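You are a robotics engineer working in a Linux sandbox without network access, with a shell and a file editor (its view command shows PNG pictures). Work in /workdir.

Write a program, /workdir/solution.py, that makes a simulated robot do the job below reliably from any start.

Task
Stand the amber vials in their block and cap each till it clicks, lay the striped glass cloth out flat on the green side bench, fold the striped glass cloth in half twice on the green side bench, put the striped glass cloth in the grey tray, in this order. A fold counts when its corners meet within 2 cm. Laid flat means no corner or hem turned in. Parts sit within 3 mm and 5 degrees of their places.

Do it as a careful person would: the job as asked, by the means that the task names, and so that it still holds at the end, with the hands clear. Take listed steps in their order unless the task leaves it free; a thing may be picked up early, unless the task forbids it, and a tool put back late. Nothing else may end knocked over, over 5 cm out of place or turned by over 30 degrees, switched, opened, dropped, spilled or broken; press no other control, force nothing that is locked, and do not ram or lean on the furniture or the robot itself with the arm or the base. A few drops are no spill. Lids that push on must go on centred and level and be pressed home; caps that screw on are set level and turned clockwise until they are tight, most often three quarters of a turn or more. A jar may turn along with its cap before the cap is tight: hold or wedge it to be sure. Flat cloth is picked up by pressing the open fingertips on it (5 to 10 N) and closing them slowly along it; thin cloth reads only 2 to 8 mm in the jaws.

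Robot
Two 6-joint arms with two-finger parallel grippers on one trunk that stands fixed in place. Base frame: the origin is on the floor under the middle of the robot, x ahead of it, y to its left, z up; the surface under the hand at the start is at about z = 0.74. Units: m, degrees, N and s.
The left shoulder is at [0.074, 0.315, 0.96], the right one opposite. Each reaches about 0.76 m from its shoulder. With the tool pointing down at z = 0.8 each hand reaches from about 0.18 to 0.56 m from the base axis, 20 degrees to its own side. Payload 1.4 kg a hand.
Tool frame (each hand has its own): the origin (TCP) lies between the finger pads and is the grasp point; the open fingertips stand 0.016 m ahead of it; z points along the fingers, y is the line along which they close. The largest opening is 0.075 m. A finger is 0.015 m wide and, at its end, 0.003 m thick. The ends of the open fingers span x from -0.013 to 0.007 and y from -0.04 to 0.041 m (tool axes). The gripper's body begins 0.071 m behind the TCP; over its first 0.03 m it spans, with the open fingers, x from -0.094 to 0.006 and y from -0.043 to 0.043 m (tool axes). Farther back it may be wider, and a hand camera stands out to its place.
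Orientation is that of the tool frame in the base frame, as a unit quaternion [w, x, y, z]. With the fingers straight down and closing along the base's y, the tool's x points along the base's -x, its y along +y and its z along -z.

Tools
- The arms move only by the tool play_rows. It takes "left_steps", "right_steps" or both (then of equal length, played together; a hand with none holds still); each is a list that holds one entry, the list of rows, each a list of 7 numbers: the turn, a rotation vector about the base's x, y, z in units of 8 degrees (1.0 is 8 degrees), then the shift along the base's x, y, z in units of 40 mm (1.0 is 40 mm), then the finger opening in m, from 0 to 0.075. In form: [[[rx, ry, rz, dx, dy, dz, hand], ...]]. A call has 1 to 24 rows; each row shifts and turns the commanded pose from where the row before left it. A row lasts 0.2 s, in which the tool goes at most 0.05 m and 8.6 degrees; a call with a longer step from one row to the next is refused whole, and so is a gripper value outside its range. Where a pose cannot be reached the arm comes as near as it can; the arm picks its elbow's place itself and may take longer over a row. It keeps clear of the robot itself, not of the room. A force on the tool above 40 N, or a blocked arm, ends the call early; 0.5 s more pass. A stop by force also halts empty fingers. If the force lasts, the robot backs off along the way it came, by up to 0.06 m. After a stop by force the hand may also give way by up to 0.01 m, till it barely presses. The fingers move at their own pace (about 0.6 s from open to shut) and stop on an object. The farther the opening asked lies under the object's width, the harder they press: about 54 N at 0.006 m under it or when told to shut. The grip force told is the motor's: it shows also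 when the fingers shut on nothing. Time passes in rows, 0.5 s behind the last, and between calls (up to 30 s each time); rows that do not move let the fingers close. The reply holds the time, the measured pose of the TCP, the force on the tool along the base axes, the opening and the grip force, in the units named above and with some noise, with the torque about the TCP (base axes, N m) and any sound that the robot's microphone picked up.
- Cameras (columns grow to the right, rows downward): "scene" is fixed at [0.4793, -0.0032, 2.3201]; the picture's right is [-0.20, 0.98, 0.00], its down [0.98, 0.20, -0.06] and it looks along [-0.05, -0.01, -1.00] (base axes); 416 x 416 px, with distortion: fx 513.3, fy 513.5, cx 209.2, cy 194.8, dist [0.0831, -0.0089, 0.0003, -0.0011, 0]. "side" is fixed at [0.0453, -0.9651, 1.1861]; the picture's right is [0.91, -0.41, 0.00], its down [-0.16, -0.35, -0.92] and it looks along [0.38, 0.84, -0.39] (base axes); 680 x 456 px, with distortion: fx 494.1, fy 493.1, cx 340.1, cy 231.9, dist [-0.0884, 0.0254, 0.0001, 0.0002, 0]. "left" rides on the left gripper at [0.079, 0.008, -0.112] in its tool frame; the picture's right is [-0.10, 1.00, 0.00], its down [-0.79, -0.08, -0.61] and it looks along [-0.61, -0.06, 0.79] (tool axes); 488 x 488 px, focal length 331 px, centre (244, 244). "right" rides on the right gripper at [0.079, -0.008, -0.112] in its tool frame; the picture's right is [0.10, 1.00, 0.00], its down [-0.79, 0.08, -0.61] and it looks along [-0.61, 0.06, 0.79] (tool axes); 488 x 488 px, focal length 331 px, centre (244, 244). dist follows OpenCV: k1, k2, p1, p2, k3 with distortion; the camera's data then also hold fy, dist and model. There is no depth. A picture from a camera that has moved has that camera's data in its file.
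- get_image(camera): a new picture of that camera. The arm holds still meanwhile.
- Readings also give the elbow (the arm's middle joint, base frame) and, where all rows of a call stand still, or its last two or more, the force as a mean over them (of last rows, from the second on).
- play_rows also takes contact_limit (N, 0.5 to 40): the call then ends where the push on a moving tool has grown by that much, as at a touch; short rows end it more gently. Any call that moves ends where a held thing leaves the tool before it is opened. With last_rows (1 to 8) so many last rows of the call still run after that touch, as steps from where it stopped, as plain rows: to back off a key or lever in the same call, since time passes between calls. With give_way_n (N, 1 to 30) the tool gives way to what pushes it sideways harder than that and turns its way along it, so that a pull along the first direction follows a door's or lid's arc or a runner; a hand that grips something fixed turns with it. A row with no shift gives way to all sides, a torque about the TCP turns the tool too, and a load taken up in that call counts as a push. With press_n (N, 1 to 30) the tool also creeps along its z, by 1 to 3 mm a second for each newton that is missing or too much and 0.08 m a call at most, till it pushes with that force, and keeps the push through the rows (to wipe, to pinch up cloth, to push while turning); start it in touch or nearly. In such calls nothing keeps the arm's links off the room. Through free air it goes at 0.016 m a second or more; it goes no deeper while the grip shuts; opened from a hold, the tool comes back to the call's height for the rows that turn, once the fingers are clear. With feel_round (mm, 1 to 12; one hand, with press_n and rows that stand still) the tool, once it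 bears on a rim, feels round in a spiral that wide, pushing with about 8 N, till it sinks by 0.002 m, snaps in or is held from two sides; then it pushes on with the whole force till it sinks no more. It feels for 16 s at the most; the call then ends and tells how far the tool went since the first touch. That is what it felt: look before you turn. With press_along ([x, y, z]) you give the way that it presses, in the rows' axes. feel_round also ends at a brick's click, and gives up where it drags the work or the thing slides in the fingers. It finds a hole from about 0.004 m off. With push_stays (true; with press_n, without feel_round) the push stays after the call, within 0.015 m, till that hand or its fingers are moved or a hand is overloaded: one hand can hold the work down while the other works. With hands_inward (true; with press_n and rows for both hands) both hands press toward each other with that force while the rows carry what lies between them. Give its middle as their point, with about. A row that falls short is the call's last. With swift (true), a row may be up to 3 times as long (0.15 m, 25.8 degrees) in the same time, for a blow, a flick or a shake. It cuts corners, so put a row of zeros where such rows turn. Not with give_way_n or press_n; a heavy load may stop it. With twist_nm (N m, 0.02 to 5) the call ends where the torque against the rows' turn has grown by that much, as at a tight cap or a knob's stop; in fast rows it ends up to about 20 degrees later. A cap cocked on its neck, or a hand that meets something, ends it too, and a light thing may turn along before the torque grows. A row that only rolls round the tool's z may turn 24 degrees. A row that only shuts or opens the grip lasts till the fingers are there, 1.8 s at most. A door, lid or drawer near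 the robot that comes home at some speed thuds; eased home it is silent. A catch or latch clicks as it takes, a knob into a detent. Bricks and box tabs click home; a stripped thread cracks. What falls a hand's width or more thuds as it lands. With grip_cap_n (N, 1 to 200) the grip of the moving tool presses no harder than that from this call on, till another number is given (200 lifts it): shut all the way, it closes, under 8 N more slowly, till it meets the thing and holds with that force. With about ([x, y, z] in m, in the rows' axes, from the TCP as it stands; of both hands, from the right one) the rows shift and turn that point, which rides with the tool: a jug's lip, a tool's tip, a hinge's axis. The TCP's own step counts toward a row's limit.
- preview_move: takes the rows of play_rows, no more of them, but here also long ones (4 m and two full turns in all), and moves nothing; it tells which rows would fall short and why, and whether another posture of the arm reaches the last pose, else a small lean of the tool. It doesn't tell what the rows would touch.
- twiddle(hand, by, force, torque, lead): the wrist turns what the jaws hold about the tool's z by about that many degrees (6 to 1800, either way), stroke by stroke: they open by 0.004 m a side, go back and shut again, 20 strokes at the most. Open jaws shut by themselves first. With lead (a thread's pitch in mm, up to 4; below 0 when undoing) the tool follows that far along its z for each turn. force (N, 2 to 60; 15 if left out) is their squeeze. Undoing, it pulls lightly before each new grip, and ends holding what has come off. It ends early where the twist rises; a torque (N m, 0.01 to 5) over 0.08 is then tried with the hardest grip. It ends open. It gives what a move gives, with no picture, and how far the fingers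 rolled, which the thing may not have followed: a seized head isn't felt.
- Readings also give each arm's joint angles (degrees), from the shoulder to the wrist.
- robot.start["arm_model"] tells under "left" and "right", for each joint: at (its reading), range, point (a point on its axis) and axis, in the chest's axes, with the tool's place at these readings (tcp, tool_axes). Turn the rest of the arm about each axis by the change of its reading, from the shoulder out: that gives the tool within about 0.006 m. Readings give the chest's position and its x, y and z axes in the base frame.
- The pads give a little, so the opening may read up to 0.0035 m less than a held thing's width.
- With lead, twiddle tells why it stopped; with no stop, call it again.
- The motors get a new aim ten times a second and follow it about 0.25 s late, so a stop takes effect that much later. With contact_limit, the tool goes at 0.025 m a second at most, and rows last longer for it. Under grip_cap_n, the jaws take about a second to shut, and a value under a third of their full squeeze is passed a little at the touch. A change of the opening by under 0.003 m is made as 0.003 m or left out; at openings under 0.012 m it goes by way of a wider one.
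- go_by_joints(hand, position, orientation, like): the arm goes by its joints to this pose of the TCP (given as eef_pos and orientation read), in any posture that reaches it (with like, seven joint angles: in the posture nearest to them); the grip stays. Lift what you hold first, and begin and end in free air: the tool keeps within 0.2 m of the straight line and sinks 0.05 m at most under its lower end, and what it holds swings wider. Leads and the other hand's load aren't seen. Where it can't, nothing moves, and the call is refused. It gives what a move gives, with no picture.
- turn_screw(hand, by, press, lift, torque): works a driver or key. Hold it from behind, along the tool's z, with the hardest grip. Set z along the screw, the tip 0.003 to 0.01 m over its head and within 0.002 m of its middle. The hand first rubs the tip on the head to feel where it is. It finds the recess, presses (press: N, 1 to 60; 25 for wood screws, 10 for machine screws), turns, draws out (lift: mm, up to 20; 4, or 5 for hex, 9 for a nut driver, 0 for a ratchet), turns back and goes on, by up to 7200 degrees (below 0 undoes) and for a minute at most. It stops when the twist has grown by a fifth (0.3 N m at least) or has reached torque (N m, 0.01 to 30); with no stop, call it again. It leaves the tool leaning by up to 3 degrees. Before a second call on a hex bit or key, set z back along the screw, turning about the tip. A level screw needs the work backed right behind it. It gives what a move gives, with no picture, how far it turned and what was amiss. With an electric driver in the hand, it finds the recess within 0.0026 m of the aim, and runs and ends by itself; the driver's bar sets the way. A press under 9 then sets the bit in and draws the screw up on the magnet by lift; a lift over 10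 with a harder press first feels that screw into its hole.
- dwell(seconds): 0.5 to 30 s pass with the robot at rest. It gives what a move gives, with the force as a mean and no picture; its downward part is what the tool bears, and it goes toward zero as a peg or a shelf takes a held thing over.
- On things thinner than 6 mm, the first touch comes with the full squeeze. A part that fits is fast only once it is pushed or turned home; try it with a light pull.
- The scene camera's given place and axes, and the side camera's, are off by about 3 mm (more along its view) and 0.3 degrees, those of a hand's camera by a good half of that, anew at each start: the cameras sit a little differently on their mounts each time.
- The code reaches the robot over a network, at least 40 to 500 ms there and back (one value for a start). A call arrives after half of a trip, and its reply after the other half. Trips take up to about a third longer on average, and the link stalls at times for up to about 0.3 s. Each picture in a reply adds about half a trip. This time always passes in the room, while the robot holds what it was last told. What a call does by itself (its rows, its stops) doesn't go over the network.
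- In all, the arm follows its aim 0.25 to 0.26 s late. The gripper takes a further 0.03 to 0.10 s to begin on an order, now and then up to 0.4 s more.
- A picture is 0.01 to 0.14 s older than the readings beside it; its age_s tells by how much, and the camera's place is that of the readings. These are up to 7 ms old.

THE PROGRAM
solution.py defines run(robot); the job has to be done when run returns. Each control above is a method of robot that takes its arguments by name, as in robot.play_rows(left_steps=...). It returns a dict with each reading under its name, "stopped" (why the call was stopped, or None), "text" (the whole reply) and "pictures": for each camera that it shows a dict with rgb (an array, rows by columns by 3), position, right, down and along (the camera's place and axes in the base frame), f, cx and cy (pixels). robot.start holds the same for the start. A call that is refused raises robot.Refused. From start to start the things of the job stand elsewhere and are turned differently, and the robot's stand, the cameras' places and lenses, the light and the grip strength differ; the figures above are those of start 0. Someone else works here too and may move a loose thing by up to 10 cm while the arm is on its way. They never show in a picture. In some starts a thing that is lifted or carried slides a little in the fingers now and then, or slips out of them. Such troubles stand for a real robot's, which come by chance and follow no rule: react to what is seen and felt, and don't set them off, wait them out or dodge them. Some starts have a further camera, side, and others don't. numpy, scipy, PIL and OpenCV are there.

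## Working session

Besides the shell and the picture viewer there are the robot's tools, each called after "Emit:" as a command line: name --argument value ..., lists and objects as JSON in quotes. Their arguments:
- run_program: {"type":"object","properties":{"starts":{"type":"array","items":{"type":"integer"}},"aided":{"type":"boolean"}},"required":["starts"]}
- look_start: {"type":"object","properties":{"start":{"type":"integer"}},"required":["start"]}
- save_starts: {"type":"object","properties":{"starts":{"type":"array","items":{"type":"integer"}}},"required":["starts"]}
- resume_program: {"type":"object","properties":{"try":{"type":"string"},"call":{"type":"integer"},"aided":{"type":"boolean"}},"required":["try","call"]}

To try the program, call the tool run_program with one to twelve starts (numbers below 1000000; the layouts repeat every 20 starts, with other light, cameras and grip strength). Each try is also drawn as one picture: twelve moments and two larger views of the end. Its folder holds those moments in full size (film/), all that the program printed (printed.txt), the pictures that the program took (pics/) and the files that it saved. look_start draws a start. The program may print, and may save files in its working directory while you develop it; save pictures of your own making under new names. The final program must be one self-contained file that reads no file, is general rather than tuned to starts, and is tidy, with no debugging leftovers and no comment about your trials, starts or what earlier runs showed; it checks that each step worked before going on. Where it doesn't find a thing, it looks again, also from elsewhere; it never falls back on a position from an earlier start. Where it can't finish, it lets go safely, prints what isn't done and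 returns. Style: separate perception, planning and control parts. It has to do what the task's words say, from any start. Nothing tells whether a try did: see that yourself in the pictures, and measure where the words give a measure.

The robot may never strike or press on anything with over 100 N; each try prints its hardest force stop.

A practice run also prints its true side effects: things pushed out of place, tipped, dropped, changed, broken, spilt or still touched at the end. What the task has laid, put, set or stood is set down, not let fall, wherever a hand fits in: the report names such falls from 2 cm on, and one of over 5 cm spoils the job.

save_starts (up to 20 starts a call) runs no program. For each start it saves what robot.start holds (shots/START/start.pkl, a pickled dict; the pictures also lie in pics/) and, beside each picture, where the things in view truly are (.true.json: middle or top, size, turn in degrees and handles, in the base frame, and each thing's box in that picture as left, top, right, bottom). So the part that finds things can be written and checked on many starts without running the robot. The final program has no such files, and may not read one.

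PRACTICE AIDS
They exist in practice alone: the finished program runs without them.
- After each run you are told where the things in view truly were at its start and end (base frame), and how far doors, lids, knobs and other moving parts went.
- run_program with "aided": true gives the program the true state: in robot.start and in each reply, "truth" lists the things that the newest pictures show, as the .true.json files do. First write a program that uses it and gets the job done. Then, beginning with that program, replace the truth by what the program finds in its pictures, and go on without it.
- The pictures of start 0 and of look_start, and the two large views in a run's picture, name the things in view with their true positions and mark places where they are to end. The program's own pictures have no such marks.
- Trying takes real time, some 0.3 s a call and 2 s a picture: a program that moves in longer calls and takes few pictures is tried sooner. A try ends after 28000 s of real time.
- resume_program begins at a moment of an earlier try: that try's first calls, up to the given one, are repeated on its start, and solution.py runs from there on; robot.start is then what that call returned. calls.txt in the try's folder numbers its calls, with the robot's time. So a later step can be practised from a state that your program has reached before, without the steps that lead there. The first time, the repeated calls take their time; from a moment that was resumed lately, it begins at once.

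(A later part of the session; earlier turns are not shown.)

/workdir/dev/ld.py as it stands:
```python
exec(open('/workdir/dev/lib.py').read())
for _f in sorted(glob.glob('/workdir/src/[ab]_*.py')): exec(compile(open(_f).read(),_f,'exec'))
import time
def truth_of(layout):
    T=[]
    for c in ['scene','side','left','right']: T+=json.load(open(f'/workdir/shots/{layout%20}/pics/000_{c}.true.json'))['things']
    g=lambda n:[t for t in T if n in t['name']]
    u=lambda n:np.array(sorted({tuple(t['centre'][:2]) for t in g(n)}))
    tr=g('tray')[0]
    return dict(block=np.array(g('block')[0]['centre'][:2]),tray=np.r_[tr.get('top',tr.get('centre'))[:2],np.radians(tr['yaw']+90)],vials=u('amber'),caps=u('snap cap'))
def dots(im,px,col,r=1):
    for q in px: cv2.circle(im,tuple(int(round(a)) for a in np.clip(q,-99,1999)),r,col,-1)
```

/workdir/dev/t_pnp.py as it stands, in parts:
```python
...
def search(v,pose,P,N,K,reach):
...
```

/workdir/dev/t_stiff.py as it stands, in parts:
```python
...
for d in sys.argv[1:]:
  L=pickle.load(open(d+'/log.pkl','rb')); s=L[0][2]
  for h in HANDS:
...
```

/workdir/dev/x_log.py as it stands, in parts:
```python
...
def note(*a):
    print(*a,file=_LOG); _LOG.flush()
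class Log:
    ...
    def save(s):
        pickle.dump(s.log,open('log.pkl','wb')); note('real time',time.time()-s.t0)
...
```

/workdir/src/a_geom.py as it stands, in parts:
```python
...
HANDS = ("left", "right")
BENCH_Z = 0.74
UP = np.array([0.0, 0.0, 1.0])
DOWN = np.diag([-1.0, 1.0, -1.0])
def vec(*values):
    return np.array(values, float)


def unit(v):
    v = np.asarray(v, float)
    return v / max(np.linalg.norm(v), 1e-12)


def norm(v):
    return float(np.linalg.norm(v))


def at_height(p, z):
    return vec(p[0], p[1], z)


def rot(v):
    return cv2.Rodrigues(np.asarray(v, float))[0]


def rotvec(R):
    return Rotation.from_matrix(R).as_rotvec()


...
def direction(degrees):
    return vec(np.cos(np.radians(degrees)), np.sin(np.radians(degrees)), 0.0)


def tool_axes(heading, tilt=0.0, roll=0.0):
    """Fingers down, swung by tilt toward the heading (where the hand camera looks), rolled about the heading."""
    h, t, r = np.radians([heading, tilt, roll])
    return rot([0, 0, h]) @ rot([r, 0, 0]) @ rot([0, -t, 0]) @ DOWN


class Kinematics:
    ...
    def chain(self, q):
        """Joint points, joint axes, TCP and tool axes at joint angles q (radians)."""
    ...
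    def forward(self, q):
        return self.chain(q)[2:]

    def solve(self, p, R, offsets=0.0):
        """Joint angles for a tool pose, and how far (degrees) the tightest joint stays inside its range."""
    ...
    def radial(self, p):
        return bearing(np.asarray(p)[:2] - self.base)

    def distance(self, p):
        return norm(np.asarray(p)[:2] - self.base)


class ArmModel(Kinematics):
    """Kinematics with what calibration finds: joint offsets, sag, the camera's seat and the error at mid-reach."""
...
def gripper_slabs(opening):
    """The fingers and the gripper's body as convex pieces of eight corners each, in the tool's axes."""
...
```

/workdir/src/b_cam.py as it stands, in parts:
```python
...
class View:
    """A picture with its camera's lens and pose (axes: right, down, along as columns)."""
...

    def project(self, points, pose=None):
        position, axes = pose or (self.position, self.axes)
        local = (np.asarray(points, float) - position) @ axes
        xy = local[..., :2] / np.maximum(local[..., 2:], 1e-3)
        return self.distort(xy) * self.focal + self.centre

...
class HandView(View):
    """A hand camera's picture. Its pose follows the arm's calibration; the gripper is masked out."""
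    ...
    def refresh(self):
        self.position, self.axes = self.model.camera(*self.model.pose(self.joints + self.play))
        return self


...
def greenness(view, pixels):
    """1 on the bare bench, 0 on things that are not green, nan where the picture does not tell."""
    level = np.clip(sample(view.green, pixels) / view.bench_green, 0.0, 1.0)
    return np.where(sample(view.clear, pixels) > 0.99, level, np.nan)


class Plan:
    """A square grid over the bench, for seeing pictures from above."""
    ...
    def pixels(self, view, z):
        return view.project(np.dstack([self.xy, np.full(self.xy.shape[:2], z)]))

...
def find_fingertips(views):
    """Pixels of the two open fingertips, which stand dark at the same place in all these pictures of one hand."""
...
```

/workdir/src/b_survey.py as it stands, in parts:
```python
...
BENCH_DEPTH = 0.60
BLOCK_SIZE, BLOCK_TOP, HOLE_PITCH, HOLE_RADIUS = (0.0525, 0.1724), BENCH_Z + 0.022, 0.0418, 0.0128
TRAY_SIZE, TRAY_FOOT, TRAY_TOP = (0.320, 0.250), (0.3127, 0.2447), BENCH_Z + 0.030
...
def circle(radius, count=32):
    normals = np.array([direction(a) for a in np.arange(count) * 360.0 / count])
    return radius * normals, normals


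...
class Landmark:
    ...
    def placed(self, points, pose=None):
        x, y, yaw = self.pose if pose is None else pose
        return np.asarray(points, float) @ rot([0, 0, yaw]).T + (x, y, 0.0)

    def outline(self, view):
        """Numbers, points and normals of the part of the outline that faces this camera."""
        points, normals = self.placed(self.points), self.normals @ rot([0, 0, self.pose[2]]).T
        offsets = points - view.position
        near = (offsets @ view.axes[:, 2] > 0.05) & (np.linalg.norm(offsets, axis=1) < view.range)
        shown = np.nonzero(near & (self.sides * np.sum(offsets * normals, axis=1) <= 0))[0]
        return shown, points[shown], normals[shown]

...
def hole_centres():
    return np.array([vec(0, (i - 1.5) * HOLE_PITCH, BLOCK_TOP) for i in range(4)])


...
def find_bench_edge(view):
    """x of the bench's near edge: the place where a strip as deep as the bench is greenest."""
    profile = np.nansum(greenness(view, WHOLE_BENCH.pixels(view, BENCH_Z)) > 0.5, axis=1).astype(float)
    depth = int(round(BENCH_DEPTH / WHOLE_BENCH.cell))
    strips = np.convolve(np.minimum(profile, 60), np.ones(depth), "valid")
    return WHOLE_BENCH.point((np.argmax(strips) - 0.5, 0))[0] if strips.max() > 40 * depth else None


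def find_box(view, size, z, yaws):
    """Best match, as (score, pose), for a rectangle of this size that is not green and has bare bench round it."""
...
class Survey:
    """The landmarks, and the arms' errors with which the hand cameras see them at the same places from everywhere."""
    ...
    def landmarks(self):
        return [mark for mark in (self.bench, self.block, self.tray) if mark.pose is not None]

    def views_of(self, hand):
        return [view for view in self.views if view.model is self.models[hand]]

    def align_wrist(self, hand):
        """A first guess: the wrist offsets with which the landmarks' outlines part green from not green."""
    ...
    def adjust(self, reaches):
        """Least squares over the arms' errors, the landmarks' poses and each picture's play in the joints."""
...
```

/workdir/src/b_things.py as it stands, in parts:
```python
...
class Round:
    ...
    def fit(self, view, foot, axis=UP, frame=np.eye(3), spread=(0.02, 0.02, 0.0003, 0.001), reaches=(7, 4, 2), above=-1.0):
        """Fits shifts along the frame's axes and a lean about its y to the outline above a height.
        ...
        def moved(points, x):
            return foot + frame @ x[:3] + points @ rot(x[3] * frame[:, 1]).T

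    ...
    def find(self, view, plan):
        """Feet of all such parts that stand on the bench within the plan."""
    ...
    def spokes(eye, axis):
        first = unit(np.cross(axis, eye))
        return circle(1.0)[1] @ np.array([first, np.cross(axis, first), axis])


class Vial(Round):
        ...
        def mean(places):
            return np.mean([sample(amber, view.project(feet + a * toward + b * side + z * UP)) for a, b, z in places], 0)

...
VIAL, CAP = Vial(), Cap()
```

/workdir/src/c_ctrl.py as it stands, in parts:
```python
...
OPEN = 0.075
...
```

```bash
cd /workdir; cat > src/d_ctrl.py <<'E'


# =====================================================================================================
# Control
# =====================================================================================================

ROW_SHIFT, ROW_TURN, ROW_TIME, ROWS_PER_CALL = 0.04, 8.0, 0.2, 24
JOINT_STIFFNESS = vec(80, 80, 80, 10, 10, 10)


class Trouble(Exception):
    """A step that did not work."""


class Friction:
    """How far an arm's joints trail their command: by an offset, and by a lag against the way each last moved."""

    def __init__(self):
        self.state = np.column_stack([np.zeros(6), np.radians([0.25, 0.8, 0.65, 0.5, 0.55, 0.4])])
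        self.doubt = np.tile(np.diag(np.radians([0.3, 0.15]) ** 2), (6, 1, 1))
        self.side = np.zeros(6)

    def commands(self, at, command, path):
        """Joint commands with which joints that stand at these angles follow the path."""
        commands = []
        for wanted in path:
            moving = np.abs(wanted - at) > np.radians(0.04)
            self.side, at = np.where(moving, np.sign(wanted - at), self.side), np.where(moving, wanted, at)
            command = np.where(moving, wanted + self.state[:, 0] + self.side * self.state[:, 1], command)
            commands.append(command)
        return commands

    def blur(self, degrees):
        self.doubt[:, 0, 0] += np.radians(degrees) ** 2

    def learn(self, trail):
        for j in np.nonzero(self.side)[0]:
            slope = vec(1, self.side[j])
            gain = self.doubt[j] @ slope / (slope @ self.doubt[j] @ slope + np.radians(0.08) ** 2)
            self.state[j] += gain * (trail[j] - slope @ self.state[j])
            self.doubt[j] += np.diag(np.radians([0.03, 0.02]) ** 2) - np.outer(gain, slope @ self.doubt[j])


class Arms:
    """Moves the two hands. All poses are true ones; the arm models turn them into the robot's own."""

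    def __init__(self, robot):
        self.robot, self.reading, self.heard = robot, robot.start, ""
        self.model = {h: ArmModel(robot.start, h) for h in HANDS}
        self.friction = {h: Friction() for h in HANDS}
        self.told = {h: self.read(h) for h in HANDS}
        self.goal = {h: self.pose(h) for h in HANDS}
        self.jaws = {h: OPEN for h in HANDS}

    def read(self, hand):
        w, x, y, z = self.reading[hand + "_orientation"]
        return np.array(self.reading[hand + "_eef_pos"], float), Rotation.from_quat([x, y, z, w]).as_matrix()

    def joints(self, hand):
        return self.model[hand].solve(*self.read(hand))[0]

    def pose(self, hand):
        return self.model[hand].pose(self.joints(hand))

    def opening(self, hand):
        return float(self.reading[hand + "_opening"])

    def force(self, hand):
        return np.array(self.reading.get(hand + "_mean force", self.reading[hand + "_force"]), float)

    def picture(self, camera, **options):
        picture = self.robot.get_image(camera=camera)["pictures"][camera]
        return HandView(picture, self.model[camera], self.opening(camera), **options) if camera in HANDS else View(picture)

    def send(self, tracks, **options):
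        """Plays one commanded (position, axes, opening) per row and hand. Tells why it stopped, if it did."""
        rows, paths = {h: [] for h in tracks}, {h: [self.told[h]] for h in tracks}
        for row in zip(*tracks.values()):
            steps = {h: (rotvec(R @ paths[h][-1][1].T), p - paths[h][-1][0]) for h, (p, R, _) in zip(tracks, row)}
            parts = int(max(max(np.degrees(norm(turn)) / 8.5, norm(shift) / 0.049) for turn, shift in steps.values())) + 1
            for (hand, (turn, shift)), (_, _, jaws) in list(zip(steps.items(), row)) * parts:
                values = *np.degrees(turn) / parts / ROW_TURN, *shift / parts / ROW_SHIFT, np.clip(jaws, 0, OPEN)
                rows[hand].append([float(v) for v in values])
                paths[hand].append((paths[hand][-1][0] + shift / parts, rot(turn / parts) @ paths[hand][-1][1]))
        count, self.heard = len(next(iter(rows.values()))), ""
        size = int(np.ceil(count / np.ceil(count / ROWS_PER_CALL)))
        for first in range(0, count, size):
            self.reading = self.robot.play_rows(**{h + "_steps": [rows[h][first:first + size]] for h in rows}, **options)
            self.heard += self.reading["text"]
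            for hand in rows:
                self.jaws[hand] = rows[hand][first:first + size][-1][6]
                self.told[hand] = self.last_command(hand, paths[hand][first:first + size + 1])
            if self.reading["stopped"]:
                self.goal.update({h: self.pose(h) for h in rows})
                return self.reading["stopped"]
        return None

    def last_command(self, hand, path):
        """Where a call has left the commanded pose."""
        stopped = self.reading["stopped"]
        if not stopped and not any(key.startswith(hand + " hand") for key in self.reading):
            return path[-1]
        self.friction[hand].blur(0.5)
        if stopped and "on the row's line" in stopped:
            row = int(re.search(r"row (\d+)", stopped).group(1))
            (p0, R0), (p1, R1) = path[row - 1], path[row]
            part = (self.read(hand)[0] - p0) @ (p1 - p0) / max((p1 - p0) @ (p1 - p0), 1e-10)
            return p0 + (p1 - p0) * part, rot(rotvec(R1 @ R0.T) * np.clip(part, 0, 1)) @ R0
        return self.read(hand)

    def follow(self, tracks, **options):
        """Leads the hands along true (position, axes, opening) rows, allowing for the joints' friction."""
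        commanded = {}
        for hand, track in tracks.items():
            model, path = self.model[hand], [self.model[hand].joints(p, R) for p, R, _ in track]
            commands = self.friction[hand].commands(self.joints(hand), model.solve(*self.told[hand])[0], path)
            commanded[hand] = [(*model.forward(q), row[2]) for q, row in zip(commands, track)]
            self.friction[hand].blur(0.1 * min(norm(path[-1] - self.joints(hand)), 1.0))
            self.goal[hand] = track[-1][:2]
        return self.send(commanded, **options)

    def through(self, stations, speed=0.2, **options):
        """Moves through stations, each {hand: (position, axes[, opening])}; the hands arrive together."""
        return self.follow(plan_rows(self.model, self.goal, self.jaws, stations, speed), **options)

    def move(self, hand, p, R=None, jaws=None, **options):
        R = self.goal[hand][1] if R is None else R
        return self.through([{hand: (p, R, self.jaws[hand] if jaws is None else jaws)}], **options)

    def shift(self, hand, by, **options):
        return self.move(hand, self.goal[hand][0] + by, **options)

    def hold(self, jaws, rows=1, **options):
        """Keeps the commands and sets the {hand: opening}."""
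        return self.send({h: [(*self.told[h], jaws[h])] * rows for h in jaws}, **options)

    def settle(self, *hands, within=0.0006, tries=4):
        """Brings hands that are in free air closer to their goals."""
        for attempt in range(tries + 1):
            tracks = {}
            for hand in hands:
                self.friction[hand].learn(self.model[hand].solve(*self.told[hand])[0] - self.joints(hand))
                (p, R), (goal, axes) = self.pose(hand), self.goal[hand]
                if norm(p - goal) > within or norm(rotvec(R @ axes.T)) > 15 * within:
                    tracks[hand] = [(goal, axes, self.jaws[hand])]
            if not tracks or attempt == tries or self.follow(tracks):
                return

    def push(self, hand, force, rows=4):
        """Adds this force at the TCP, by what each joint's command must lead to give it."""
        model = self.model[hand]
        points, axes, tcp, _ = model.chain(self.joints(hand))
        lead, told = np.cross(axes, tcp - points) @ force / JOINT_STIFFNESS, model.solve(*self.told[hand])[0]
        return self.send({hand: [(*model.forward(told + lead * min((k + 1) / rows, 1)), self.jaws[hand]) for k in range(rows + 2)]})
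E
git init -q 2>/dev/null; mv src/c_ctrl.py dev/old_ctrl.py
cat > src/c_plan.py <<'E'


# =====================================================================================================
# Planning: paths, views and grips
# =====================================================================================================

def line(model, start, end, count):
    """Poses from start to end: straight where the arm can, else by way of its joints."""
    (p0, R0), (p1, R1) = start, end
    turn, parts = rotvec(R1 @ R0.T), np.arange(1, count + 1) / count
    poses = [(p0 + (p1 - p0) * s, rot(turn * s) @ R0) for s in parts]
    if min(model.margin(p, R) for p, R in poses) < min(model.margin(p0, R0), model.margin(p1, R1), 1.5) - 0.2:
        q0, q1 = model.joints(p0, R0), model.joints(p1, R1)
        poses = [model.pose(q0 + (q1 - q0) * s) for s in parts]
    return poses


def plan_rows(models, poses, jaws, stations, speed, turn_speed=38.0):
    """One (position, axes, opening) per row and hand, from the present poses through the stations."""
    hands = [h for h in HANDS if any(h in station for station in stations)]
    tracks, jaws = {h: [] for h in hands}, dict(jaws)
    for station in stations:
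        goals = {h: (np.asarray(station[h][0], float), station[h][1]) if h in station else poses[h] for h in hands}
        jaws.update({h: station[h][2] for h in station if len(station[h]) > 2})
        count = 1
        while True:
            lines = {h: line(models[h], poses[h], goals[h], count) for h in hands}
            excess = max(max(norm(b[0] - a[0]) / speed, np.degrees(norm(rotvec(b[1] @ a[1].T))) / turn_speed)
                         for h in hands for a, b in zip([poses[h]] + lines[h], lines[h])) / 0.2
            if excess <= 1.0 or count > 200:
                break
            count = max(count + 1, int(np.ceil(count * excess)))
        for h in hands:
            tracks[h] += [(p, R, jaws[h]) for p, R in lines[h]]
        poses = goals
    return tracks


def lookout(model, outward, heading):
    """A high pose near the arm's base, turned this many degrees to the arm's own side."""
    side = np.sign(model.base[1])
    return at_height(model.base, 1.0) + 0.22 * direction(side * outward), tool_axes(side * heading, 5)


def gaze(model, target, distance, turn=0.0, tilt=0.0, row=120):
    """A pose from which the hand camera sees the target clear of the fingers, as near to the wishes as the arm gets."""
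    sight = model.seat[1] @ unit([0, (row - 244) / 331, 1])
    options = [(abs(t - tilt) + 0.3 * abs(a - turn), t, a) for t in range(-20, 61, 4) for a in turn + np.arange(-90, 91, 15)]
    for _, t, a in sorted(options):
        R = tool_axes(model.radial(target) + a, t)
        p = target - R @ (distance * sight + model.seat[0])
        if p[2] > BENCH_Z + 0.10 and model.margin(p, R) > 3 and model.distance(p) > 0.17:
            return p, R
    return None


def hand_cloud(model, opening):
    """Points on the fingers, the gripper's body, the wrist and the camera, in the tool's axes."""
    corners = gripper_slabs(opening).reshape(-1, 2, 2, 2, 3)
    steps = [np.array([(1 - s, s) for s in np.linspace(0, 1, n)]) for n in (4, 5, 2)]
    points = np.einsum("ai,bj,ck,nijkx->nabcx", *steps, corners).reshape(-1, 3)
    wrist = [circle(0.036, 10)[0] + (0, 0, z) for z in (-0.1, -0.13, -0.16)]
    camera = model.seat[0] + np.array(np.meshgrid(*[(-0.013, 0.013)] * 3)).reshape(3, -1).T
    rod = np.linspace(model.seat[0], (0.02, 0, model.seat[0][2]), 5) + (0, 0, 0.008)
    return np.vstack([points, *wrist, camera, rod])


class Room:
    """What a hand must keep clear of: posts (x, y, radius, top) on the bench, and the wall behind it."""

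    def __init__(self, posts, wall):
        self.posts, self.wall = np.array(posts, float).reshape(-1, 4), wall

    def clearance(self, points):
        beside = np.linalg.norm(points[:, None, :2] - self.posts[:, :2], axis=2) - self.posts[:, 2]
        return min(np.maximum(beside, points[:, 2:] - self.posts[:, 3]).min(initial=1.0), self.wall - points[:, 0].max())


class Grip:
    """How a kind of part is held: the point of the tool that lies on its axis, and that point's height over its foot."""

    def __init__(self, kind, tilt):
        self.kind, self.tilt = kind, tilt
        sine, cosine = abs(np.sin(np.radians(tilt))), np.cos(np.radians(tilt))
        self.point = vec(-0.002, 0, 0.007) if kind is VIAL else vec(0.0005, 0, 0.0105)
        self.height = 0.034 if kind is VIAL else 0.002 + 0.0055 * cosine + 0.0065 * sine
        self.wide, self.loose = 2 * kind.radius + 0.016, 2 * kind.radius + 0.007

    def pose(self, foot, heading):
        R = tool_axes(heading, self.tilt)
        return foot + self.height * UP - R @ self.point, R

    def best_heading(self, model, foot, opening, room):
        """(cost, heading) of the best way to hold the hand at a part that stands here."""
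        cloud, best = hand_cloud(model, opening), (np.inf, None)
        for turn in sorted(range(-130, 131, 10), key=abs):
            p, R = self.pose(foot, model.radial(foot) + turn)
            cost = 0.01 * abs(turn)
            margin = min(model.margin(p + z * UP, R) for z in (0.0, 0.085))
            if cost < best[0] and margin > 1.5:
                points = p + cloud @ R.T
                gap = min(room.clearance(points), points[cloud[:, 2] < -0.05, 2].min() - BENCH_Z - 0.004)
                best = min(best, (cost + max(6 - margin, 0) / 3 + (max(0.012 - gap, 0) / 0.004) ** 2, model.radial(foot) + turn))
        return best


def plan_transfer(model, kind, source, target, room):
    """(cost, grip, heading at the source, heading at the target) for carrying a part upright with this arm."""
    best = (np.inf, None, None, None)
    for tilt in (5, 0, 10, 15, -5, 20, -10, 25, 30, -15, 35, -20, 40, 45, 50):
        grip, cost = Grip(kind, tilt), abs(tilt - 3) / 15
        if cost < best[0]:
            take, put = grip.best_heading(model, source, grip.wide, room), grip.best_heading(model, target, grip.loose, room)
            if cost + take[0] + put[0] < best[0]:
                best = (cost + take[0] + put[0], grip, take[1], put[1])
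    return best
E
sed -i 's/^UP = np.array/OPEN = 0.075\nUP = np.array/' src/a_geom.py
cat > dev/mk.sh <<'E'
#!/bin/bash
# mk.sh exp [rundir]: builds solution.py for an experiment
cd /workdir
cat src/a_geom.py src/b_cam.py src/b_survey.py src/b_things.py $(ls src/b_u*.py src/[c-e]_*.py 2>/dev/null) dev/x_log.py > solution.py
if [ -n "$2" ]; then python3 - "$2" >> solution.py <<'PY'
import pickle,sys
s=pickle.load(open(sys.argv[1]+'/log.pkl','rb'))[0][2]
print('START0=',repr(pickle.dumps(s)))
PY
fi
cat dev/$1.py >> solution.py
python3 -m py_compile solution.py
E
cat > dev/t_p.py <<'E'
exec(open('dev/ld.py').read()); exec(open('src/c_plan.py').read())
for st in range(20):
    s=pickle.load(open(f'shots/{st}/start.pkl','rb')); T=truth_of(st); M={h:ArmModel(s,h) for h in HANDS}; b=at_height(T['block'],0); t=time.time()
    blk=[(b[0]+x,b[1]+y,0.009,BLOCK_TOP) for x in np.linspace(-.019,.019,4) for y in np.linspace(-.079,.079,14)]
    o=[]
    for K,tr in ((VIAL,T['vials']),(CAP,T['caps'])):
        for i,f in enumerate(tr):
            posts=blk+[(*g,k.radius,BENCH_Z+k.height) for k,a in ((VIAL,T['vials']),(CAP,T['caps'])) for g in a if norm(g-f)>1e-6 and (K is VIAL or k is CAP)]
            posts+=[(*(b+h)[:2],0.014,0.801) for j,h in enumerate(hole_centres()) if j!=1]
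            tgt=at_height(b+hole_centres()[1],0.746 if K is VIAL else 0.79)
            c,g,h0,h1=plan_transfer(M['left'],K,at_height(f,BENCH_Z),tgt,Room(posts,b[0]+0.4))
            o.append('%4.1f/%3s'%(c,g.tilt if g else '-'))
    print(st,len(T['vials']),len(T['caps']),'%.2f'%M['left'].distance(b),*o,'%.1fs'%(time.time()-t))
E
python3 dev/t_p.py
```

```text
0 4 4 0.39  2.8/ 10  2.8/ 10  4.4/ 25  7.6/ 40  0.9/  5  1.6/ 15  0.9/  5  0.9/  5 2.8s
1 4 4 0.39  2.8/ 10  2.8/ 10  4.4/ 25  5.1/ 30  0.9/  5  0.9/  5  0.9/  5  0.9/  5 2.7s
2 4 4 0.34  2.5/ 10  2.5/ 10  2.5/ 10  2.5/ 10  0.9/  5  1.1/  5  0.9/  5  0.9/  5 2.3s
3 4 4 0.40  2.4/ 10  2.4/ 10  3.5/ 20  5.5/ 35  0.8/  5  0.9/  5  1.4/ 15  0.8/  5 2.8s
4 4 4 0.38  3.0/ 10  3.0/ 10  3.0/ 10  3.7/ 20  0.9/  5  0.9/  5  0.9/  5  2.5/ 30 2.8s
5 4 4 0.28  3.0/ 10  3.0/ 10  3.0/ 10  3.2/ 15  1.4/  5  0.9/  5  0.9/  5  0.9/  5 2.7s
6 4 4 0.43  3.2/ 15  3.2/ 15  4.5/ 25  6.8/ 35  0.9/  5  0.9/  5  1.7/ 20  2.8/ 35 2.8s
7 4 4 0.34  3.1/ 15  3.1/ 15  3.5/ 20  3.5/ 20  1.4/  5  0.8/  5  1.3/  5  0.8/  5 2.8s
8 4 4 0.40  3.0/ 10  4.2/ 25  4.8/ 30  5.9/ 35  1.1/  5  0.6/  5  2.0/ 25  1.3/ 15 2.6s
9 4 4 0.34  3.2/ 15  3.2/ 15  3.2/ 15  7.8/ 40  1.1/  5  0.8/  5  0.8/  5  1.6/ 20 2.7s
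10 4 4 0.47  3.3/ 20  5.3/ 35  4.1/ 25 10.9/ 45  0.5/  5  1.1/  5  0.5/  5  0.9/ 10 2.2s
11 4 4 0.38  3.2/ 15  3.2/ 15  4.5/ 25  8.9/ 40  0.9/  5  0.9/  5  0.9/  5  2.1/ 25 2.7s
12 4 4 0.33  3.1/ 10  3.1/ 10  3.1/ 10  3.1/ 10  0.9/  5  1.2/  5  1.3/ 10  3.2/ 40 2.8s
13 4 4 0.46  3.1/ 15  3.1/ 15  3.1/ 15  7.7/ 40  0.7/  5  0.7/  5  0.8/  5  3.0/ 40 2.2s
14 4 4 0.34  2.5/ 10  2.5/ 10  3.2/ 15  3.2/ 15  0.9/  5  0.9/  5  0.9/  5  1.7/ 20 2.6s
15 4 4 0.39  2.8/ 10  2.8/ 10  2.8/ 10  3.6/ 20  0.9/  5  0.9/  5  1.5/ 15  2.4/ 30 2.9s
16 4 4 0.42  3.1/ 15  3.1/ 15  3.1/ 15  3.5/ 20  0.7/  5  0.8/  5  0.7/  5  1.6/ 20 2.5s
17 4 4 0.42  3.1/ 15  3.1/ 15  3.1/ 15  3.1/ 15  0.7/  5  0.7/  5  1.6/ 20  0.7/  5 2.8s
18 4 4 0.44  3.2/ 10  3.2/ 10  3.2/ 10  3.2/ 10  0.9/  5  0.9/  5  1.0/  5  2.1/ 25 2.9s
19 4 4 0.39  2.9/ 10  2.8/ 10  3.6/ 20  5.1/ 30  1.1/  5  0.9/  5  1.5/ 15  2.1/ 25 2.8s
```

```bash
cd /workdir; cat >> src/b_things.py <<'E'


class Part:
    def __init__(self, kind, foot, seen_from):
        self.kind, self.foot, self.seen_from = kind, foot, seen_from


class Parts:
    """The vials and caps that stand loose on the bench, kept up to date from the hand cameras' pictures."""

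    def __init__(self, survey):
        self.survey, self.items = survey, []

    def of(self, kind):
        return [part for part in self.items if part.kind is kind]

    def search(self, view, kind):
        near, y = self.survey.bench.pose[0], self.survey.block.pose[1]
        feet = kind.find(view, Plan((near, y - 0.5), (near + BENCH_DEPTH, y + 0.5), 0.003))
        return [foot for foot in feet if not self.survey.block.covers(foot, BLOCK_SIZE, 0.008)]

    def notice(self, view):
        for part in list(self.items):
            if np.all(greenness(view, view.project(part.foot + circle(0.004, 4)[0] + 0.8 * part.kind.height * UP)) > 0.6):
                if norm(part.foot - view.position) < view.range:
                    self.items.remove(part)
        for kind in (VIAL, CAP):
            for foot in self.search(view, kind):
                distance = norm(foot - view.position)
                known = [part for part in self.of(kind) if norm(part.foot - foot) < 0.02]
                if not known:
                    self.items.append(Part(kind, foot, distance))
                elif distance < known[0].seen_from + 0.05:
                    known[0].foot, known[0].seen_from = foot, distance

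    def posts(self, but=None):
        return [(*part.foot[:2], part.kind.radius, BENCH_Z + part.kind.height) for part in self.items if part is not but]
E
python3 - <<'E'
s=open('src/b_survey.py').read()
s=s.replace('''    def outline(self, view):
        """Numbers''','''    def covers(self, points, size, margin):
        local = (np.asarray(points, float)[..., :2] - self.pose[:2]) @ rot([0, 0, self.pose[2]])[:2, :2]
        return np.all(np.abs(local) < np.array(size) / 2 + margin, axis=-1)

    def outline(self, view):
        """Numbers''')
open('src/b_survey.py','w').write(s)
s=open('src/c_plan.py').read()
s=s.replace("np.maximum(beside, points[:, 2:] - self.posts[:, 3])","np.maximum(beside, 2 * (points[:, 2:] - self.posts[:, 3]))")
open('src/c_plan.py','w').write(s)
s=open('src/b_cam.py').read()
s=s.replace('''    def project(self, points, pose=None):''','''    def hide(self, points, border):
        """Marks the picture of a convex thing as telling nothing."""
        shape = np.zeros(self.clear.shape, np.uint8)
        cv2.fillConvexPoly(shape, cv2.convexHull(np.round(self.project(points)).astype(np.int32)), 1)
        self.clear[cv2.dilate(shape, np.ones((2 * border + 1,) * 2, np.uint8)) > 0] = 0

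    def project(self, points, pose=None):''')
s=s.replace('''        self.position, self.axes = self.model.camera(*self.model.pose(self.joints + self.play))
''','''        self.tool = self.model.pose(self.joints + self.play)
        self.position, self.axes = self.model.camera(*self.tool)
''')
open('src/b_cam.py','w').write(s)
E
cat > src/b_ucloth.py <<'E'


# =====================================================================================================
# Perception: the cloth
# =====================================================================================================

def largest(mask):
    labels, count = ndimage.label(mask)
    return labels == np.argmax(np.bincount(labels.ravel())[1:]) + 1 if count else mask


def heap_posts(views, survey):
    """The crumpled cloth as posts: the largest patch where no picture shows the bare bench or a landmark."""
    near, y = survey.bench.pose[0], survey.block.pose[1]
    plan = Plan((near + 0.01, y - 0.7), (near + BENCH_DEPTH - 0.01, y + 0.1), 0.008)
    levels = np.array([greenness(view, plan.pixels(view, BENCH_Z + 0.004)) for view in views])
    mask = np.any(levels < 0.4, axis=0) & ~np.any(levels > 0.6, axis=0)
    mask &= ~survey.block.covers(plan.xy, BLOCK_SIZE, 0.015) & ~survey.tray.covers(plan.xy, TRAY_SIZE, 0.02)
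    depth = ndimage.distance_transform_edt(largest(ndimage.binary_opening(mask, iterations=2))) * plan.cell
    return [(*plan.xy[i, j], 0.004, BENCH_Z + min(1.2 * depth[i, j], 0.07)) for i, j in np.argwhere(depth > 0)
            if depth[i, j] < 0.02 or i % 2 == j % 2 == 0]
E
cat > src/e_job.py <<'E'


# =====================================================================================================
# The job
# =====================================================================================================

CRUISE = BENCH_Z + 0.09
HOLE_FLOOR = BLOCK_TOP - 0.016


class Workplace:
    """The arms, and what is known of the bench."""

    def __init__(self, robot):
        self.arms = Arms(robot)
        self.models, self.survey = self.arms.model, None
        self.fixed_cameras = [name for name in ("scene", "side") if name in robot.start["pictures"]]

    def look(self, poses):
        poses = {hand: pose for hand, pose in poses.items() if pose is not None}
        self.arms.through([poses], speed=0.22)
        return [self.arms.picture(hand) for hand in poses]

    def lookouts(self, outward=45, heading=45):
        return {hand: lookout(self.models[hand], outward, heading) for hand in HANDS}

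    def find_landmarks(self, survey, views):
        edges = [find_bench_edge(view) for view in views]
        if survey.bench.pose is None and edges[0] is not None:
            survey.bench.put((edges[0], 0.0, 0.0))
        for mark, shape in ((survey.block, (BLOCK_SIZE, BLOCK_TOP, range(-30, 31, 10))),
                            (survey.tray, (TRAY_SIZE, TRAY_TOP - 0.01, range(-45, 46, 5)))):
            (score, pose), view = max(((find_box(view, *shape), view) for view in views), key=lambda match: match[0][0])
            if mark.pose is None and score > 0.5:
                mark.put(pose)
                mark.follow(view, (3, 2))
                mark.put(mark.pose)

    def calibrate(self):
        """Finds the landmarks, and the arms' errors from pictures of them."""
        survey = Survey(self.models)
        for outward, heading in ((45, 45), (0, 0), (-25, -35), (80, 80)):
            if outward < 80 or len(survey.landmarks()) < 3:
                survey.views += self.look(self.lookouts(outward, heading))
            if len(survey.landmarks()) < 3:
                self.fixed_views = [self.arms.picture(name) for name in self.fixed_cameras]
                self.find_landmarks(survey, self.fixed_views)
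        if len(survey.landmarks()) < 3:
            raise Trouble("the bench, the block or the tray was not found")
        block, tray = at_height(survey.block.pose, BLOCK_TOP), at_height(survey.tray.pose, TRAY_TOP)
        for turn, tilt, distance in ((0, -8, 0.26), (50, 5, 0.25), (0, 30, 0.28), (-50, 5, 0.25), (0, 5, 0.33)):
            survey.views += self.look({"left": gaze(self.models["left"], block, distance, turn, tilt),
                                       "right": gaze(self.models["right"], tray, distance + 0.13, -turn, tilt, 140)})
        for hand in HANDS:
            self.models[hand].errors[:] = ArmModel.USUAL
            survey.tips[hand] = find_fingertips(survey.views_of(hand))
            survey.align_wrist(hand)
        misfits = survey.adjust((18, 14, 10, 10, 6, 4, 3))
        self.arms.goal = {hand: self.arms.pose(hand) for hand in HANDS}
        self.survey = survey
        return misfits


class VialWork:
    """Stands the vials in the block and caps them."""

    def __init__(self, place):
        self.place, self.arms, self.models, self.survey = place, place.arms, place.models, place.survey
        self.block, self.parts = place.survey.block, Parts(place.survey)
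        self.tops, self.hand = {}, "left"
        self.heap = heap_posts(self.survey.views + place.fixed_views[:1], self.survey)
        for view in self.survey.views:
            self.parts.notice(view)

    def hole(self, number):
        return at_height(self.block.placed(hole_centres()[number]), HOLE_FLOOR)

    def room(self, but=None):
        slab = self.block.placed([(x, y, 0) for x in np.linspace(-0.019, 0.019, 4) for y in np.linspace(-0.079, 0.079, 14)])
        posts = [(x, y, 0.009, BLOCK_TOP) for x, y, _ in slab] + self.heap + self.parts.posts(but)
        posts += [(*self.hole(number)[:2], CAP.radius, top) for number, top in self.tops.items()]
        return posts

    def travel(self, p, R, jaws=None, hang=0.0):
        """Goes up, over and down to a pose. What the hand holds hangs this far under the TCP."""
        arms, hand = self.arms, self.hand
        (start, axes), cloud = arms.goal[hand], hand_cloud(self.models[hand], OPEN)
        height = CRUISE + max(hang, -(cloud @ R[2]).min(), -(cloud @ axes[2]).min())
        jaws = arms.jaws[hand] if jaws is None else jaws
        stations = [(at_height(start, height), axes)] if start[2] < height - 0.002 else []
        stations += [(at_height(p, max(p[2], height)), R, jaws)] + ([(p, R, jaws)] if p[2] < height else [])
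        if arms.through([{hand: station} for station in stations], speed=0.18):
            raise Trouble("the way was stopped")

    def hunt(self, wanted):
        """Looks round the block until the wanted numbers of loose parts are known."""
        centre = at_height(self.block.pose, BENCH_Z)
        hints = [foot for kind in wanted for foot in self.parts.search(self.arms.picture("scene"), kind)]
        places = [centre + (x, y, 0) for x, y in ((0.2, 0.15), (0.2, -0.15), (0, -0.3), (-0.1, -0.1), (-0.1, 0.12), (0.05, 0.28))]
        for target in hints + places:
            if all(len(self.parts.of(kind)) >= count for kind, count in wanted.items()):
                return
            pose = gaze(self.models[self.hand], target, 0.33, tilt=10)
            if pose is not None and all(norm(target - part.foot) > 0.02 for part in self.parts.items):
                self.travel(*pose, OPEN)
                self.parts.notice(self.arms.picture(self.hand))

    def take(self, kind, target):
        """Picks up a loose part that is to go to the target. Gives the grip and the heading for putting it there."""
        arms, hand = self.arms, self.hand
        part = min(self.parts.of(kind), key=lambda part: self.models[hand].distance(part.foot))
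        room = Room(self.room(part), self.survey.bench.pose[0] + BENCH_DEPTH)
        cost, grip, take, put = plan_transfer(self.models[hand], kind, part.foot, target, room)
        note("take", kind.name, part.foot, "cost %.1f tilt %d" % (cost, grip.tilt), take, put)
        p, R = grip.pose(part.foot, take)
        self.travel(p + 0.065 * UP, R, grip.wide)
        before = part.foot
        self.parts.notice(arms.picture(hand))
        if part not in self.parts.items or norm(part.foot - before) > 0.008:
            raise Trouble("the %s has been moved" % kind.name)
        p, R = grip.pose(part.foot, take)
        arms.through([{hand: (p + 0.05 * UP, R)}, {hand: (p + 0.004 * UP, R)}], speed=0.08)
        arms.settle(hand, within=0.001)
        view = arms.picture(hand, border=2)
        foot, _, share = kind.fit(view, part.foot, spread=(0.003, 0.003, 0.001, 0.001))
        dbg(view, [(kind, foot, UP)], 'low')
        note("  low", (part.foot - before) * 1e3, (foot - part.foot) * 1e3, share, truth_near(foot))
        arms.move(hand, *grip.pose(foot, take), speed=0.03)
        arms.settle(hand)
        arms.hold({hand: 2 * kind.radius - 0.006}, rows=3)
        p, R = arms.pose(hand)
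        note("  shut", arms.opening(hand), arms.reading[hand + "_gripper_force"])
        self.held = R.T @ (foot - p) * (1, 0, 1), R.T @ UP * (1, 0, 1)
        self.parts.items.remove(part)
        return grip, put

    def see_held(self, kind, view):
        (p, R), (foot, axis) = view.tool, self.held
        foot, axis, share = kind.fit(view, p + R @ foot, R @ axis, R, (0.002, 0.0005, 0.001, 0.03))
        note("  held", (R.T @ (foot - p) - self.held[0]) * 1e3, "lean %.1f" % np.degrees(np.cross(self.held[1], R.T @ axis)[1]), share)
        self.held = R.T @ (foot - p), R.T @ axis
        view.hide([foot + z * axis + s for z in (0, kind.height) for s in kind.radius * kind.spokes(view.position - foot, axis)], 3)
        return foot, axis

    def carrying(self, foot, heading, grip):
        """The tool's pose with the held part upright on this place."""
        R = tool_axes(heading, grip.tilt)
        R = rot(np.cross(R @ self.held[1], UP)) @ R
        return foot - R @ self.held[0], R

    def stand_vial(self, number):
        arms, hand = self.arms, self.hand
        grip, heading = self.take(VIAL, self.hole(number))
        for height in (0.035, 0.022, 0.022):
            pose = self.carrying(self.hole(number) + height * UP, heading, grip)
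            if height > 0.03:
                self.travel(*pose, hang=grip.height)
            else:
                arms.move(hand, *pose, speed=0.04)
            arms.settle(hand, within=0.0005)
            view = arms.picture(hand, border=2)
            foot, axis = self.see_held(VIAL, view)
            for other in self.tops:
                view.hide([self.hole(other) + z * UP + s for z in (0.016, 0.056) for s in circle(0.014, 12)[0]], 3)
            before = self.block.pose
            count = self.block.follow(view)
            dbg(view, [(VIAL, foot, axis)], 'hole', self.block)
            miss = (foot - self.hole(number))[:2]
            note("  block", (self.block.pose - before) * 1e3, count, "miss", miss * 1e3, "servo", (arms.pose(hand)[0] - arms.goal[hand][0]) * 1e3)
            if height < 0.03 and norm(miss) < 0.0006:
                break
        p, R = self.carrying(self.hole(number), heading, grip)
        arms.move(hand, p - 0.003 * UP, R, speed=0.015)
        note("  IN", (arms.pose(hand)[0] - p) * 1e3, arms.force(hand))
        if arms.pose(hand)[0][2] - p[2] > 0.005:
            for radius in (0.002, 0.004):
                arms.through([{hand: (p + 0.008 * UP + s, R)} for s in circle(radius, 8)[0]] + [{hand: (p - 0.003 * UP, R)}], speed=0.02)
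                note("  wiggle", radius, (arms.pose(hand)[0] - p) * 1e3, arms.force(hand))
                if arms.pose(hand)[0][2] - p[2] < 0.005:
                    break
        arms.hold({hand: grip.loose}, rows=2)
        arms.move(hand, arms.pose(hand)[0] + 0.045 * UP, speed=0.06)
        self.tops[number] = HOLE_FLOOR + VIAL.height
        view = arms.picture(hand, border=2)
        foot, _, share = VIAL.fit(view, self.hole(number), spread=(0.003, 0.003, 0.003, 0.001), above=0.03)
        dbg(view, [(VIAL, foot, UP)], 'stood')
        note("  stood", (foot - self.hole(number)) * 1e3, share, truth_near(foot))

    def cap_vial(self, number):
        arms, hand = self.arms, self.hand
        mouth = self.hole(number) + VIAL.height * UP
        grip, heading = self.take(CAP, mouth - 0.01 * UP)
        for height in (0.03, 0.018, 0.018):
            pose = self.carrying(mouth + height * UP, heading, grip)
            if height > 0.02:
                self.travel(*pose)
            else:
                arms.move(hand, *pose, speed=0.04)
            arms.settle(hand, within=0.0005)
            view = arms.picture(hand, border=2)
            cap = self.see_held(CAP, view)
            foot, _, share = VIAL.fit(view, mouth - VIAL.height * UP, spread=(0.003, 0.003, 0.0005, 0.001), above=0.025)
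            dbg(view, [(CAP, *cap), (VIAL, foot, UP)], 'mouth')
            mouth = foot + VIAL.height * UP
            miss = (cap[0] - mouth)[:2]
            note("  mouth", (foot - self.hole(number)) * 1e3, share, "miss", miss * 1e3, "servo", (arms.pose(hand)[0] - arms.goal[hand][0]) * 1e3)
            if height < 0.02 and norm(miss) < 0.0006:
                break
        p, R = self.carrying(mouth, heading, grip)
        arms.move(hand, p - 0.01 * UP, R, speed=0.015)
        note("  ON", (arms.pose(hand)[0] - p) * 1e3, arms.force(hand))
        total = 0
        for k in range(6):
            arms.push(hand, vec(0, 0, -5))
            total += 5
            note("  push", total, (arms.pose(hand)[0] - p) * 1e3, np.degrees(rotvec(arms.pose(hand)[1] @ R.T)), arms.force(hand), arms.opening(hand))
            if "click" in arms.heard:
                break
        arms.push(hand, vec(0, 0, total))
        arms.hold({hand: grip.loose}, rows=2)
        arms.goal[hand] = arms.pose(hand)
        arms.move(hand, arms.pose(hand)[0] + 0.03 * UP, speed=0.06)
        self.tops[number] = HOLE_FLOOR + VIAL.height + 0.004
        view = arms.picture(hand, border=2)
        foot, _, share = CAP.fit(view, mouth - 0.01 * UP, spread=(0.003, 0.003, 0.003, 0.001))
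        dbg(view, [(CAP, foot, UP)], 'capped')
        note("  capped", (foot - mouth) * 1e3, share, truth_near(foot))
E
cat >> dev/x_log.py <<'E'
_DBG=[]; _R=[]
def dbg(view,things,name,mark=None):
    im=view.rgb[:,:,::-1].copy(); im[view.clear==0]=im[view.clear==0]*0.7+(40,0,0); k=2
    im=cv2.resize(im,None,fx=k,fy=k,interpolation=cv2.INTER_CUBIC); px=[]
    for K,f,a in things: px+=list(view.project(f+K.outline(view.position-f-0.5*K.height*a,a)[0]))
    if mark is not None: px+=list(view.project(mark.outline(view)[1]))
    for q in px: cv2.circle(im,tuple(int(round(v)) for v in np.clip((q+0.5)*k-0.5,-99,1999)),1,(0,255,255),-1)
    cv2.imwrite('d%03d_%s.png'%(_R[0].n,name),im[60:620,200:760])
def truth_near(p):
    t=[t for t in (_R[0].truth or []) if 'centre' in t]
    if not t: return ''
    t=sorted(t,key=lambda t:norm(np.array(t['centre'])-p))[:2]
    return [(a['name'][:7],np.round((np.array(a['centre'])-p)*1e3).astype(int).tolist()[:2],a.get('foot_top_z'),a.get('tilt')) for a in t if norm((np.array(a['centre'])-p)[:2])<0.02]
def run(robot):
    R=Log(robot); _R.append(R)
    try: go(R)
    except Exception:
        import traceback; note(traceback.format_exc()); print(traceback.format_exc()[-300:])
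    finally: R.save()
E
cat > dev/e7.py <<'E'
def go(R):
    W=Workplace(R); m=np.abs(np.concatenate(W.calibrate())); note('cal',len(m),np.median(m),np.mean(m<1.5),W.survey.block.pose,W.survey.tray.pose)
    W.arms.through([{'right':W.lookouts()['right']}])
    V=VialWork(W); note([(p.kind.name,p.foot) for p in V.parts.items],len(V.heap))
    for job,kind in ((V.stand_vial,VIAL),(V.cap_vial,CAP)):
        for n in range(4):
            for attempt in range(3):
                try:
                    if len(V.parts.of(kind))<4-n: V.hunt({VIAL:4-n,CAP:4} if kind is VIAL else {CAP:4-n})
                    job(n); break
                except Trouble as e: note('TROUBLE',e)
    note(W.arms.friction['left'].state)
    V.travel(*W.lookouts()['left'])
E
dev/mk.sh e7
```

```text
(no output)
```

Emit:
run_program --starts '[0,2,12]' --aided true

```text
start 0: the program ran to its end; ended at 326 s after 299 calls; force stops 0; side effects: none; picture: runs/011_start0/film.png
truly, at the start (base frame, m): amber vial middle [0.515, 0.42, 0.766], turned 52.0 degrees; amber vial middle [0.289, 0.198, 0.766], turned 8.0 degrees; amber vial middle [0.665, 0.475, 0.766], turned -99.0 degrees; amber vial middle [0.597, 0.507, 0.766], turned 42.0 degrees; white snap cap middle [0.367, 0.4, 0.746], turned 42.0 degrees; white snap cap middle [0.497, 0.167, 0.746], turned -69.0 degrees; white snap cap middle [0.316, 0.267, 0.746], turned 51.0 degrees; white snap cap middle [0.392, 0.197, 0.746], turned -103.0 degrees; striped glass cloth middle [0.489, -0.044, 0.763], its own corners [[0.587, -0.025, 0.741], [0.57, -0.131, 0.741], [0.483, -0.042, 0.785], [0.416, 0.075, 0.742]], 23% lying open; grey tray top [0.472, -0.409, 0.744], turned -94.0 degrees; long vial block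 middle [0.442, 0.38, 0.751], turned -90.0 degrees
truly, at the end (base frame, m): amber vial middle [0.422, 0.368, 0.772], turned 114.0 degrees; amber vial middle [0.43, 0.326, 0.772], turned 45.0 degrees; amber vial middle [0.394, 0.45, 0.774], turned -72.0 degrees; amber vial middle [0.414, 0.409, 0.772], turned 116.0 degrees; white snap cap middle [0.422, 0.368, 0.795], turned 41.0 degrees; white snap cap middle [0.433, 0.434, 0.768], turned -22.0 degrees; white snap cap middle [0.43, 0.326, 0.795], turned 72.0 degrees; white snap cap middle [0.489, 0.4, 0.746], turned -88.0 degrees; striped glass cloth middle [0.489, -0.044, 0.763], its own corners [[0.587, -0.025, 0.741], [0.57, -0.131, 0.741], [0.483, -0.042, 0.785], [0.416, 0.075, 0.742]], 23% lying open; grey tray top [0.472, -0.409, 0.744], turned -94.0 degrees; long vial block middle [0.419, 0.388, 0.751], turned -80.0 degrees; grey tray middle [0.472, -0.409, 0.755], turned -94.0 degrees

start 2: the program ran to its end; ended at 336 s after 303 calls; force stops 0; side effects: none; picture: runs/011_start2/film.png
truly, at the start (base frame, m): amber vial middle [0.512, 0.531, 0.766], turned -118.0 degrees; amber vial middle [0.303, 0.291, 0.766], turned -128.0 degrees; amber vial middle [0.478, 0.473, 0.766], turned 55.0 degrees; amber vial middle [0.538, 0.198, 0.766], turned 138.0 degrees; white snap cap middle [0.268, 0.493, 0.746], turned -164.0 degrees; white snap cap middle [0.308, 0.362, 0.746], turned 178.0 degrees; white snap cap middle [0.442, 0.258, 0.746], turned 18.0 degrees; white snap cap middle [0.512, 0.348, 0.746], turned 155.0 degrees; striped glass cloth middle [0.437, -0.021, 0.76], its own corners [[0.548, -0.038, 0.741], [0.484, -0.122, 0.741], [0.432, -0.01, 0.783],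 [0.366, 0.124, 0.741]], 26% lying open; green side bench top [0.492, 0.01, 0.74], turned -90.0 degrees; grey tray top [0.461, -0.309, 0.744], turned -107.0 degrees; long vial block middle [0.392, 0.38, 0.751], turned -90.0 degrees; grey tray middle [0.461, -0.309, 0.755], turned -107.0 degrees
truly, at the end (base frame, m): amber vial middle [0.392, 0.442, 0.772], turned -81.0 degrees; amber vial middle [0.391, 0.317, 0.772], turned -123.0 degrees; amber vial middle [0.391, 0.359, 0.772], turned 92.0 degrees; amber vial middle [0.391, 0.401, 0.772], turned -154.0 degrees; white snap cap middle [0.391, 0.359, 0.795], turned 153.0 degrees; white snap cap middle [0.391, 0.317, 0.795], turned 177.0 degrees; white snap cap middle [0.391, 0.401, 0.795], turned 20.0 degrees; white snap cap middle [0.392, 0.442, 0.795], turned -178.0 degrees; striped glass cloth middle [0.437, -0.021, 0.76], its own corners [[0.548, -0.038, 0.741], [0.484, -0.122, 0.741], [0.432, -0.01, 0.783], [0.366, 0.124, 0.741]], 26% lying open; green side bench top [0.492, 0.01, 0.74], turned -90.0 degrees; grey tray top [0.461, -0.309, 0.744], turned -107.0 degrees; long vial block middle [0.392, 0.38, 0.751], turned -90.0 degrees; grey tray middle [0.461, -0.309, 0.755], turned -107.0 degrees

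start 12: the program ran to its end; ended at 388 s after 327 calls; force stops 0; side effects: none; picture: runs/011_start12/film.png
truly, at the start (base frame, m): amber vial middle [0.562, 0.374, 0.766], turned 141.0 degrees; amber vial middle [0.47, 0.171, 0.766], turned -125.0 degrees; amber vial middle [0.309, 0.223, 0.766], turned -84.0 degrees; amber vial middle [0.293, 0.307, 0.766], turned -162.0 degrees; white snap cap middle [0.688, 0.231, 0.746], turned -58.0 degrees; white snap cap middle [0.242, 0.369, 0.746], turned -106.0 degrees; white snap cap middle [0.322, 0.433, 0.746], turned -73.0 degrees; white snap cap middle [0.498, 0.063, 0.746], turned -158.0 degrees; striped glass cloth middle [0.445, -0.11, 0.76], its own corners [[0.547, -0.074, 0.741], [0.54, -0.182, 0.741], [0.395, -0.083, 0.779], [0.31, 0.013, 0.745]], 26% lying open; green side bench top [0.492, -0.04, 0.74], turned -90.0 degrees; grey tray top [0.493, -0.378, 0.744], turned -93.0 degrees; long vial block middle [0.392, 0.33, 0.751], turned -90.0 degrees
truly, at the end (base frame, m): amber vial middle [0.392, 0.393, 0.772], turned -151.0 degrees; amber vial middle [0.392, 0.351, 0.772], turned -48.0 degrees; amber vial middle [0.391, 0.308, 0.772], turned -9.0 degrees; amber vial middle [0.392, 0.266, 0.772], turned -170.0 degrees; white snap cap middle [0.688, 0.231, 0.746], turned -58.0 degrees; white snap cap middle [0.392, 0.266, 0.795], turned -132.0 degrees; white snap cap middle [0.391, 0.308, 0.795], turned -118.0 degrees; white snap cap middle [0.392, 0.351, 0.795], turned -131.0 degrees; striped glass cloth middle [0.445, -0.109, 0.758], its own corners [[0.548, -0.067, 0.741], [0.541, -0.182, 0.741], [0.393, -0.082, 0.776], [0.305, 0.015, 0.746]], 27% lying open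; green side bench top [0.492, -0.04, 0.74], turned -90.0 degrees; grey tray top [0.493, -0.378, 0.744], turned -93.0 degrees; long vial block middle [0.392, 0.33, 0.751], turned -90.0 degrees; grey tray middle [0.493, -0.378, 0.755], turned -93.0 degrees
```

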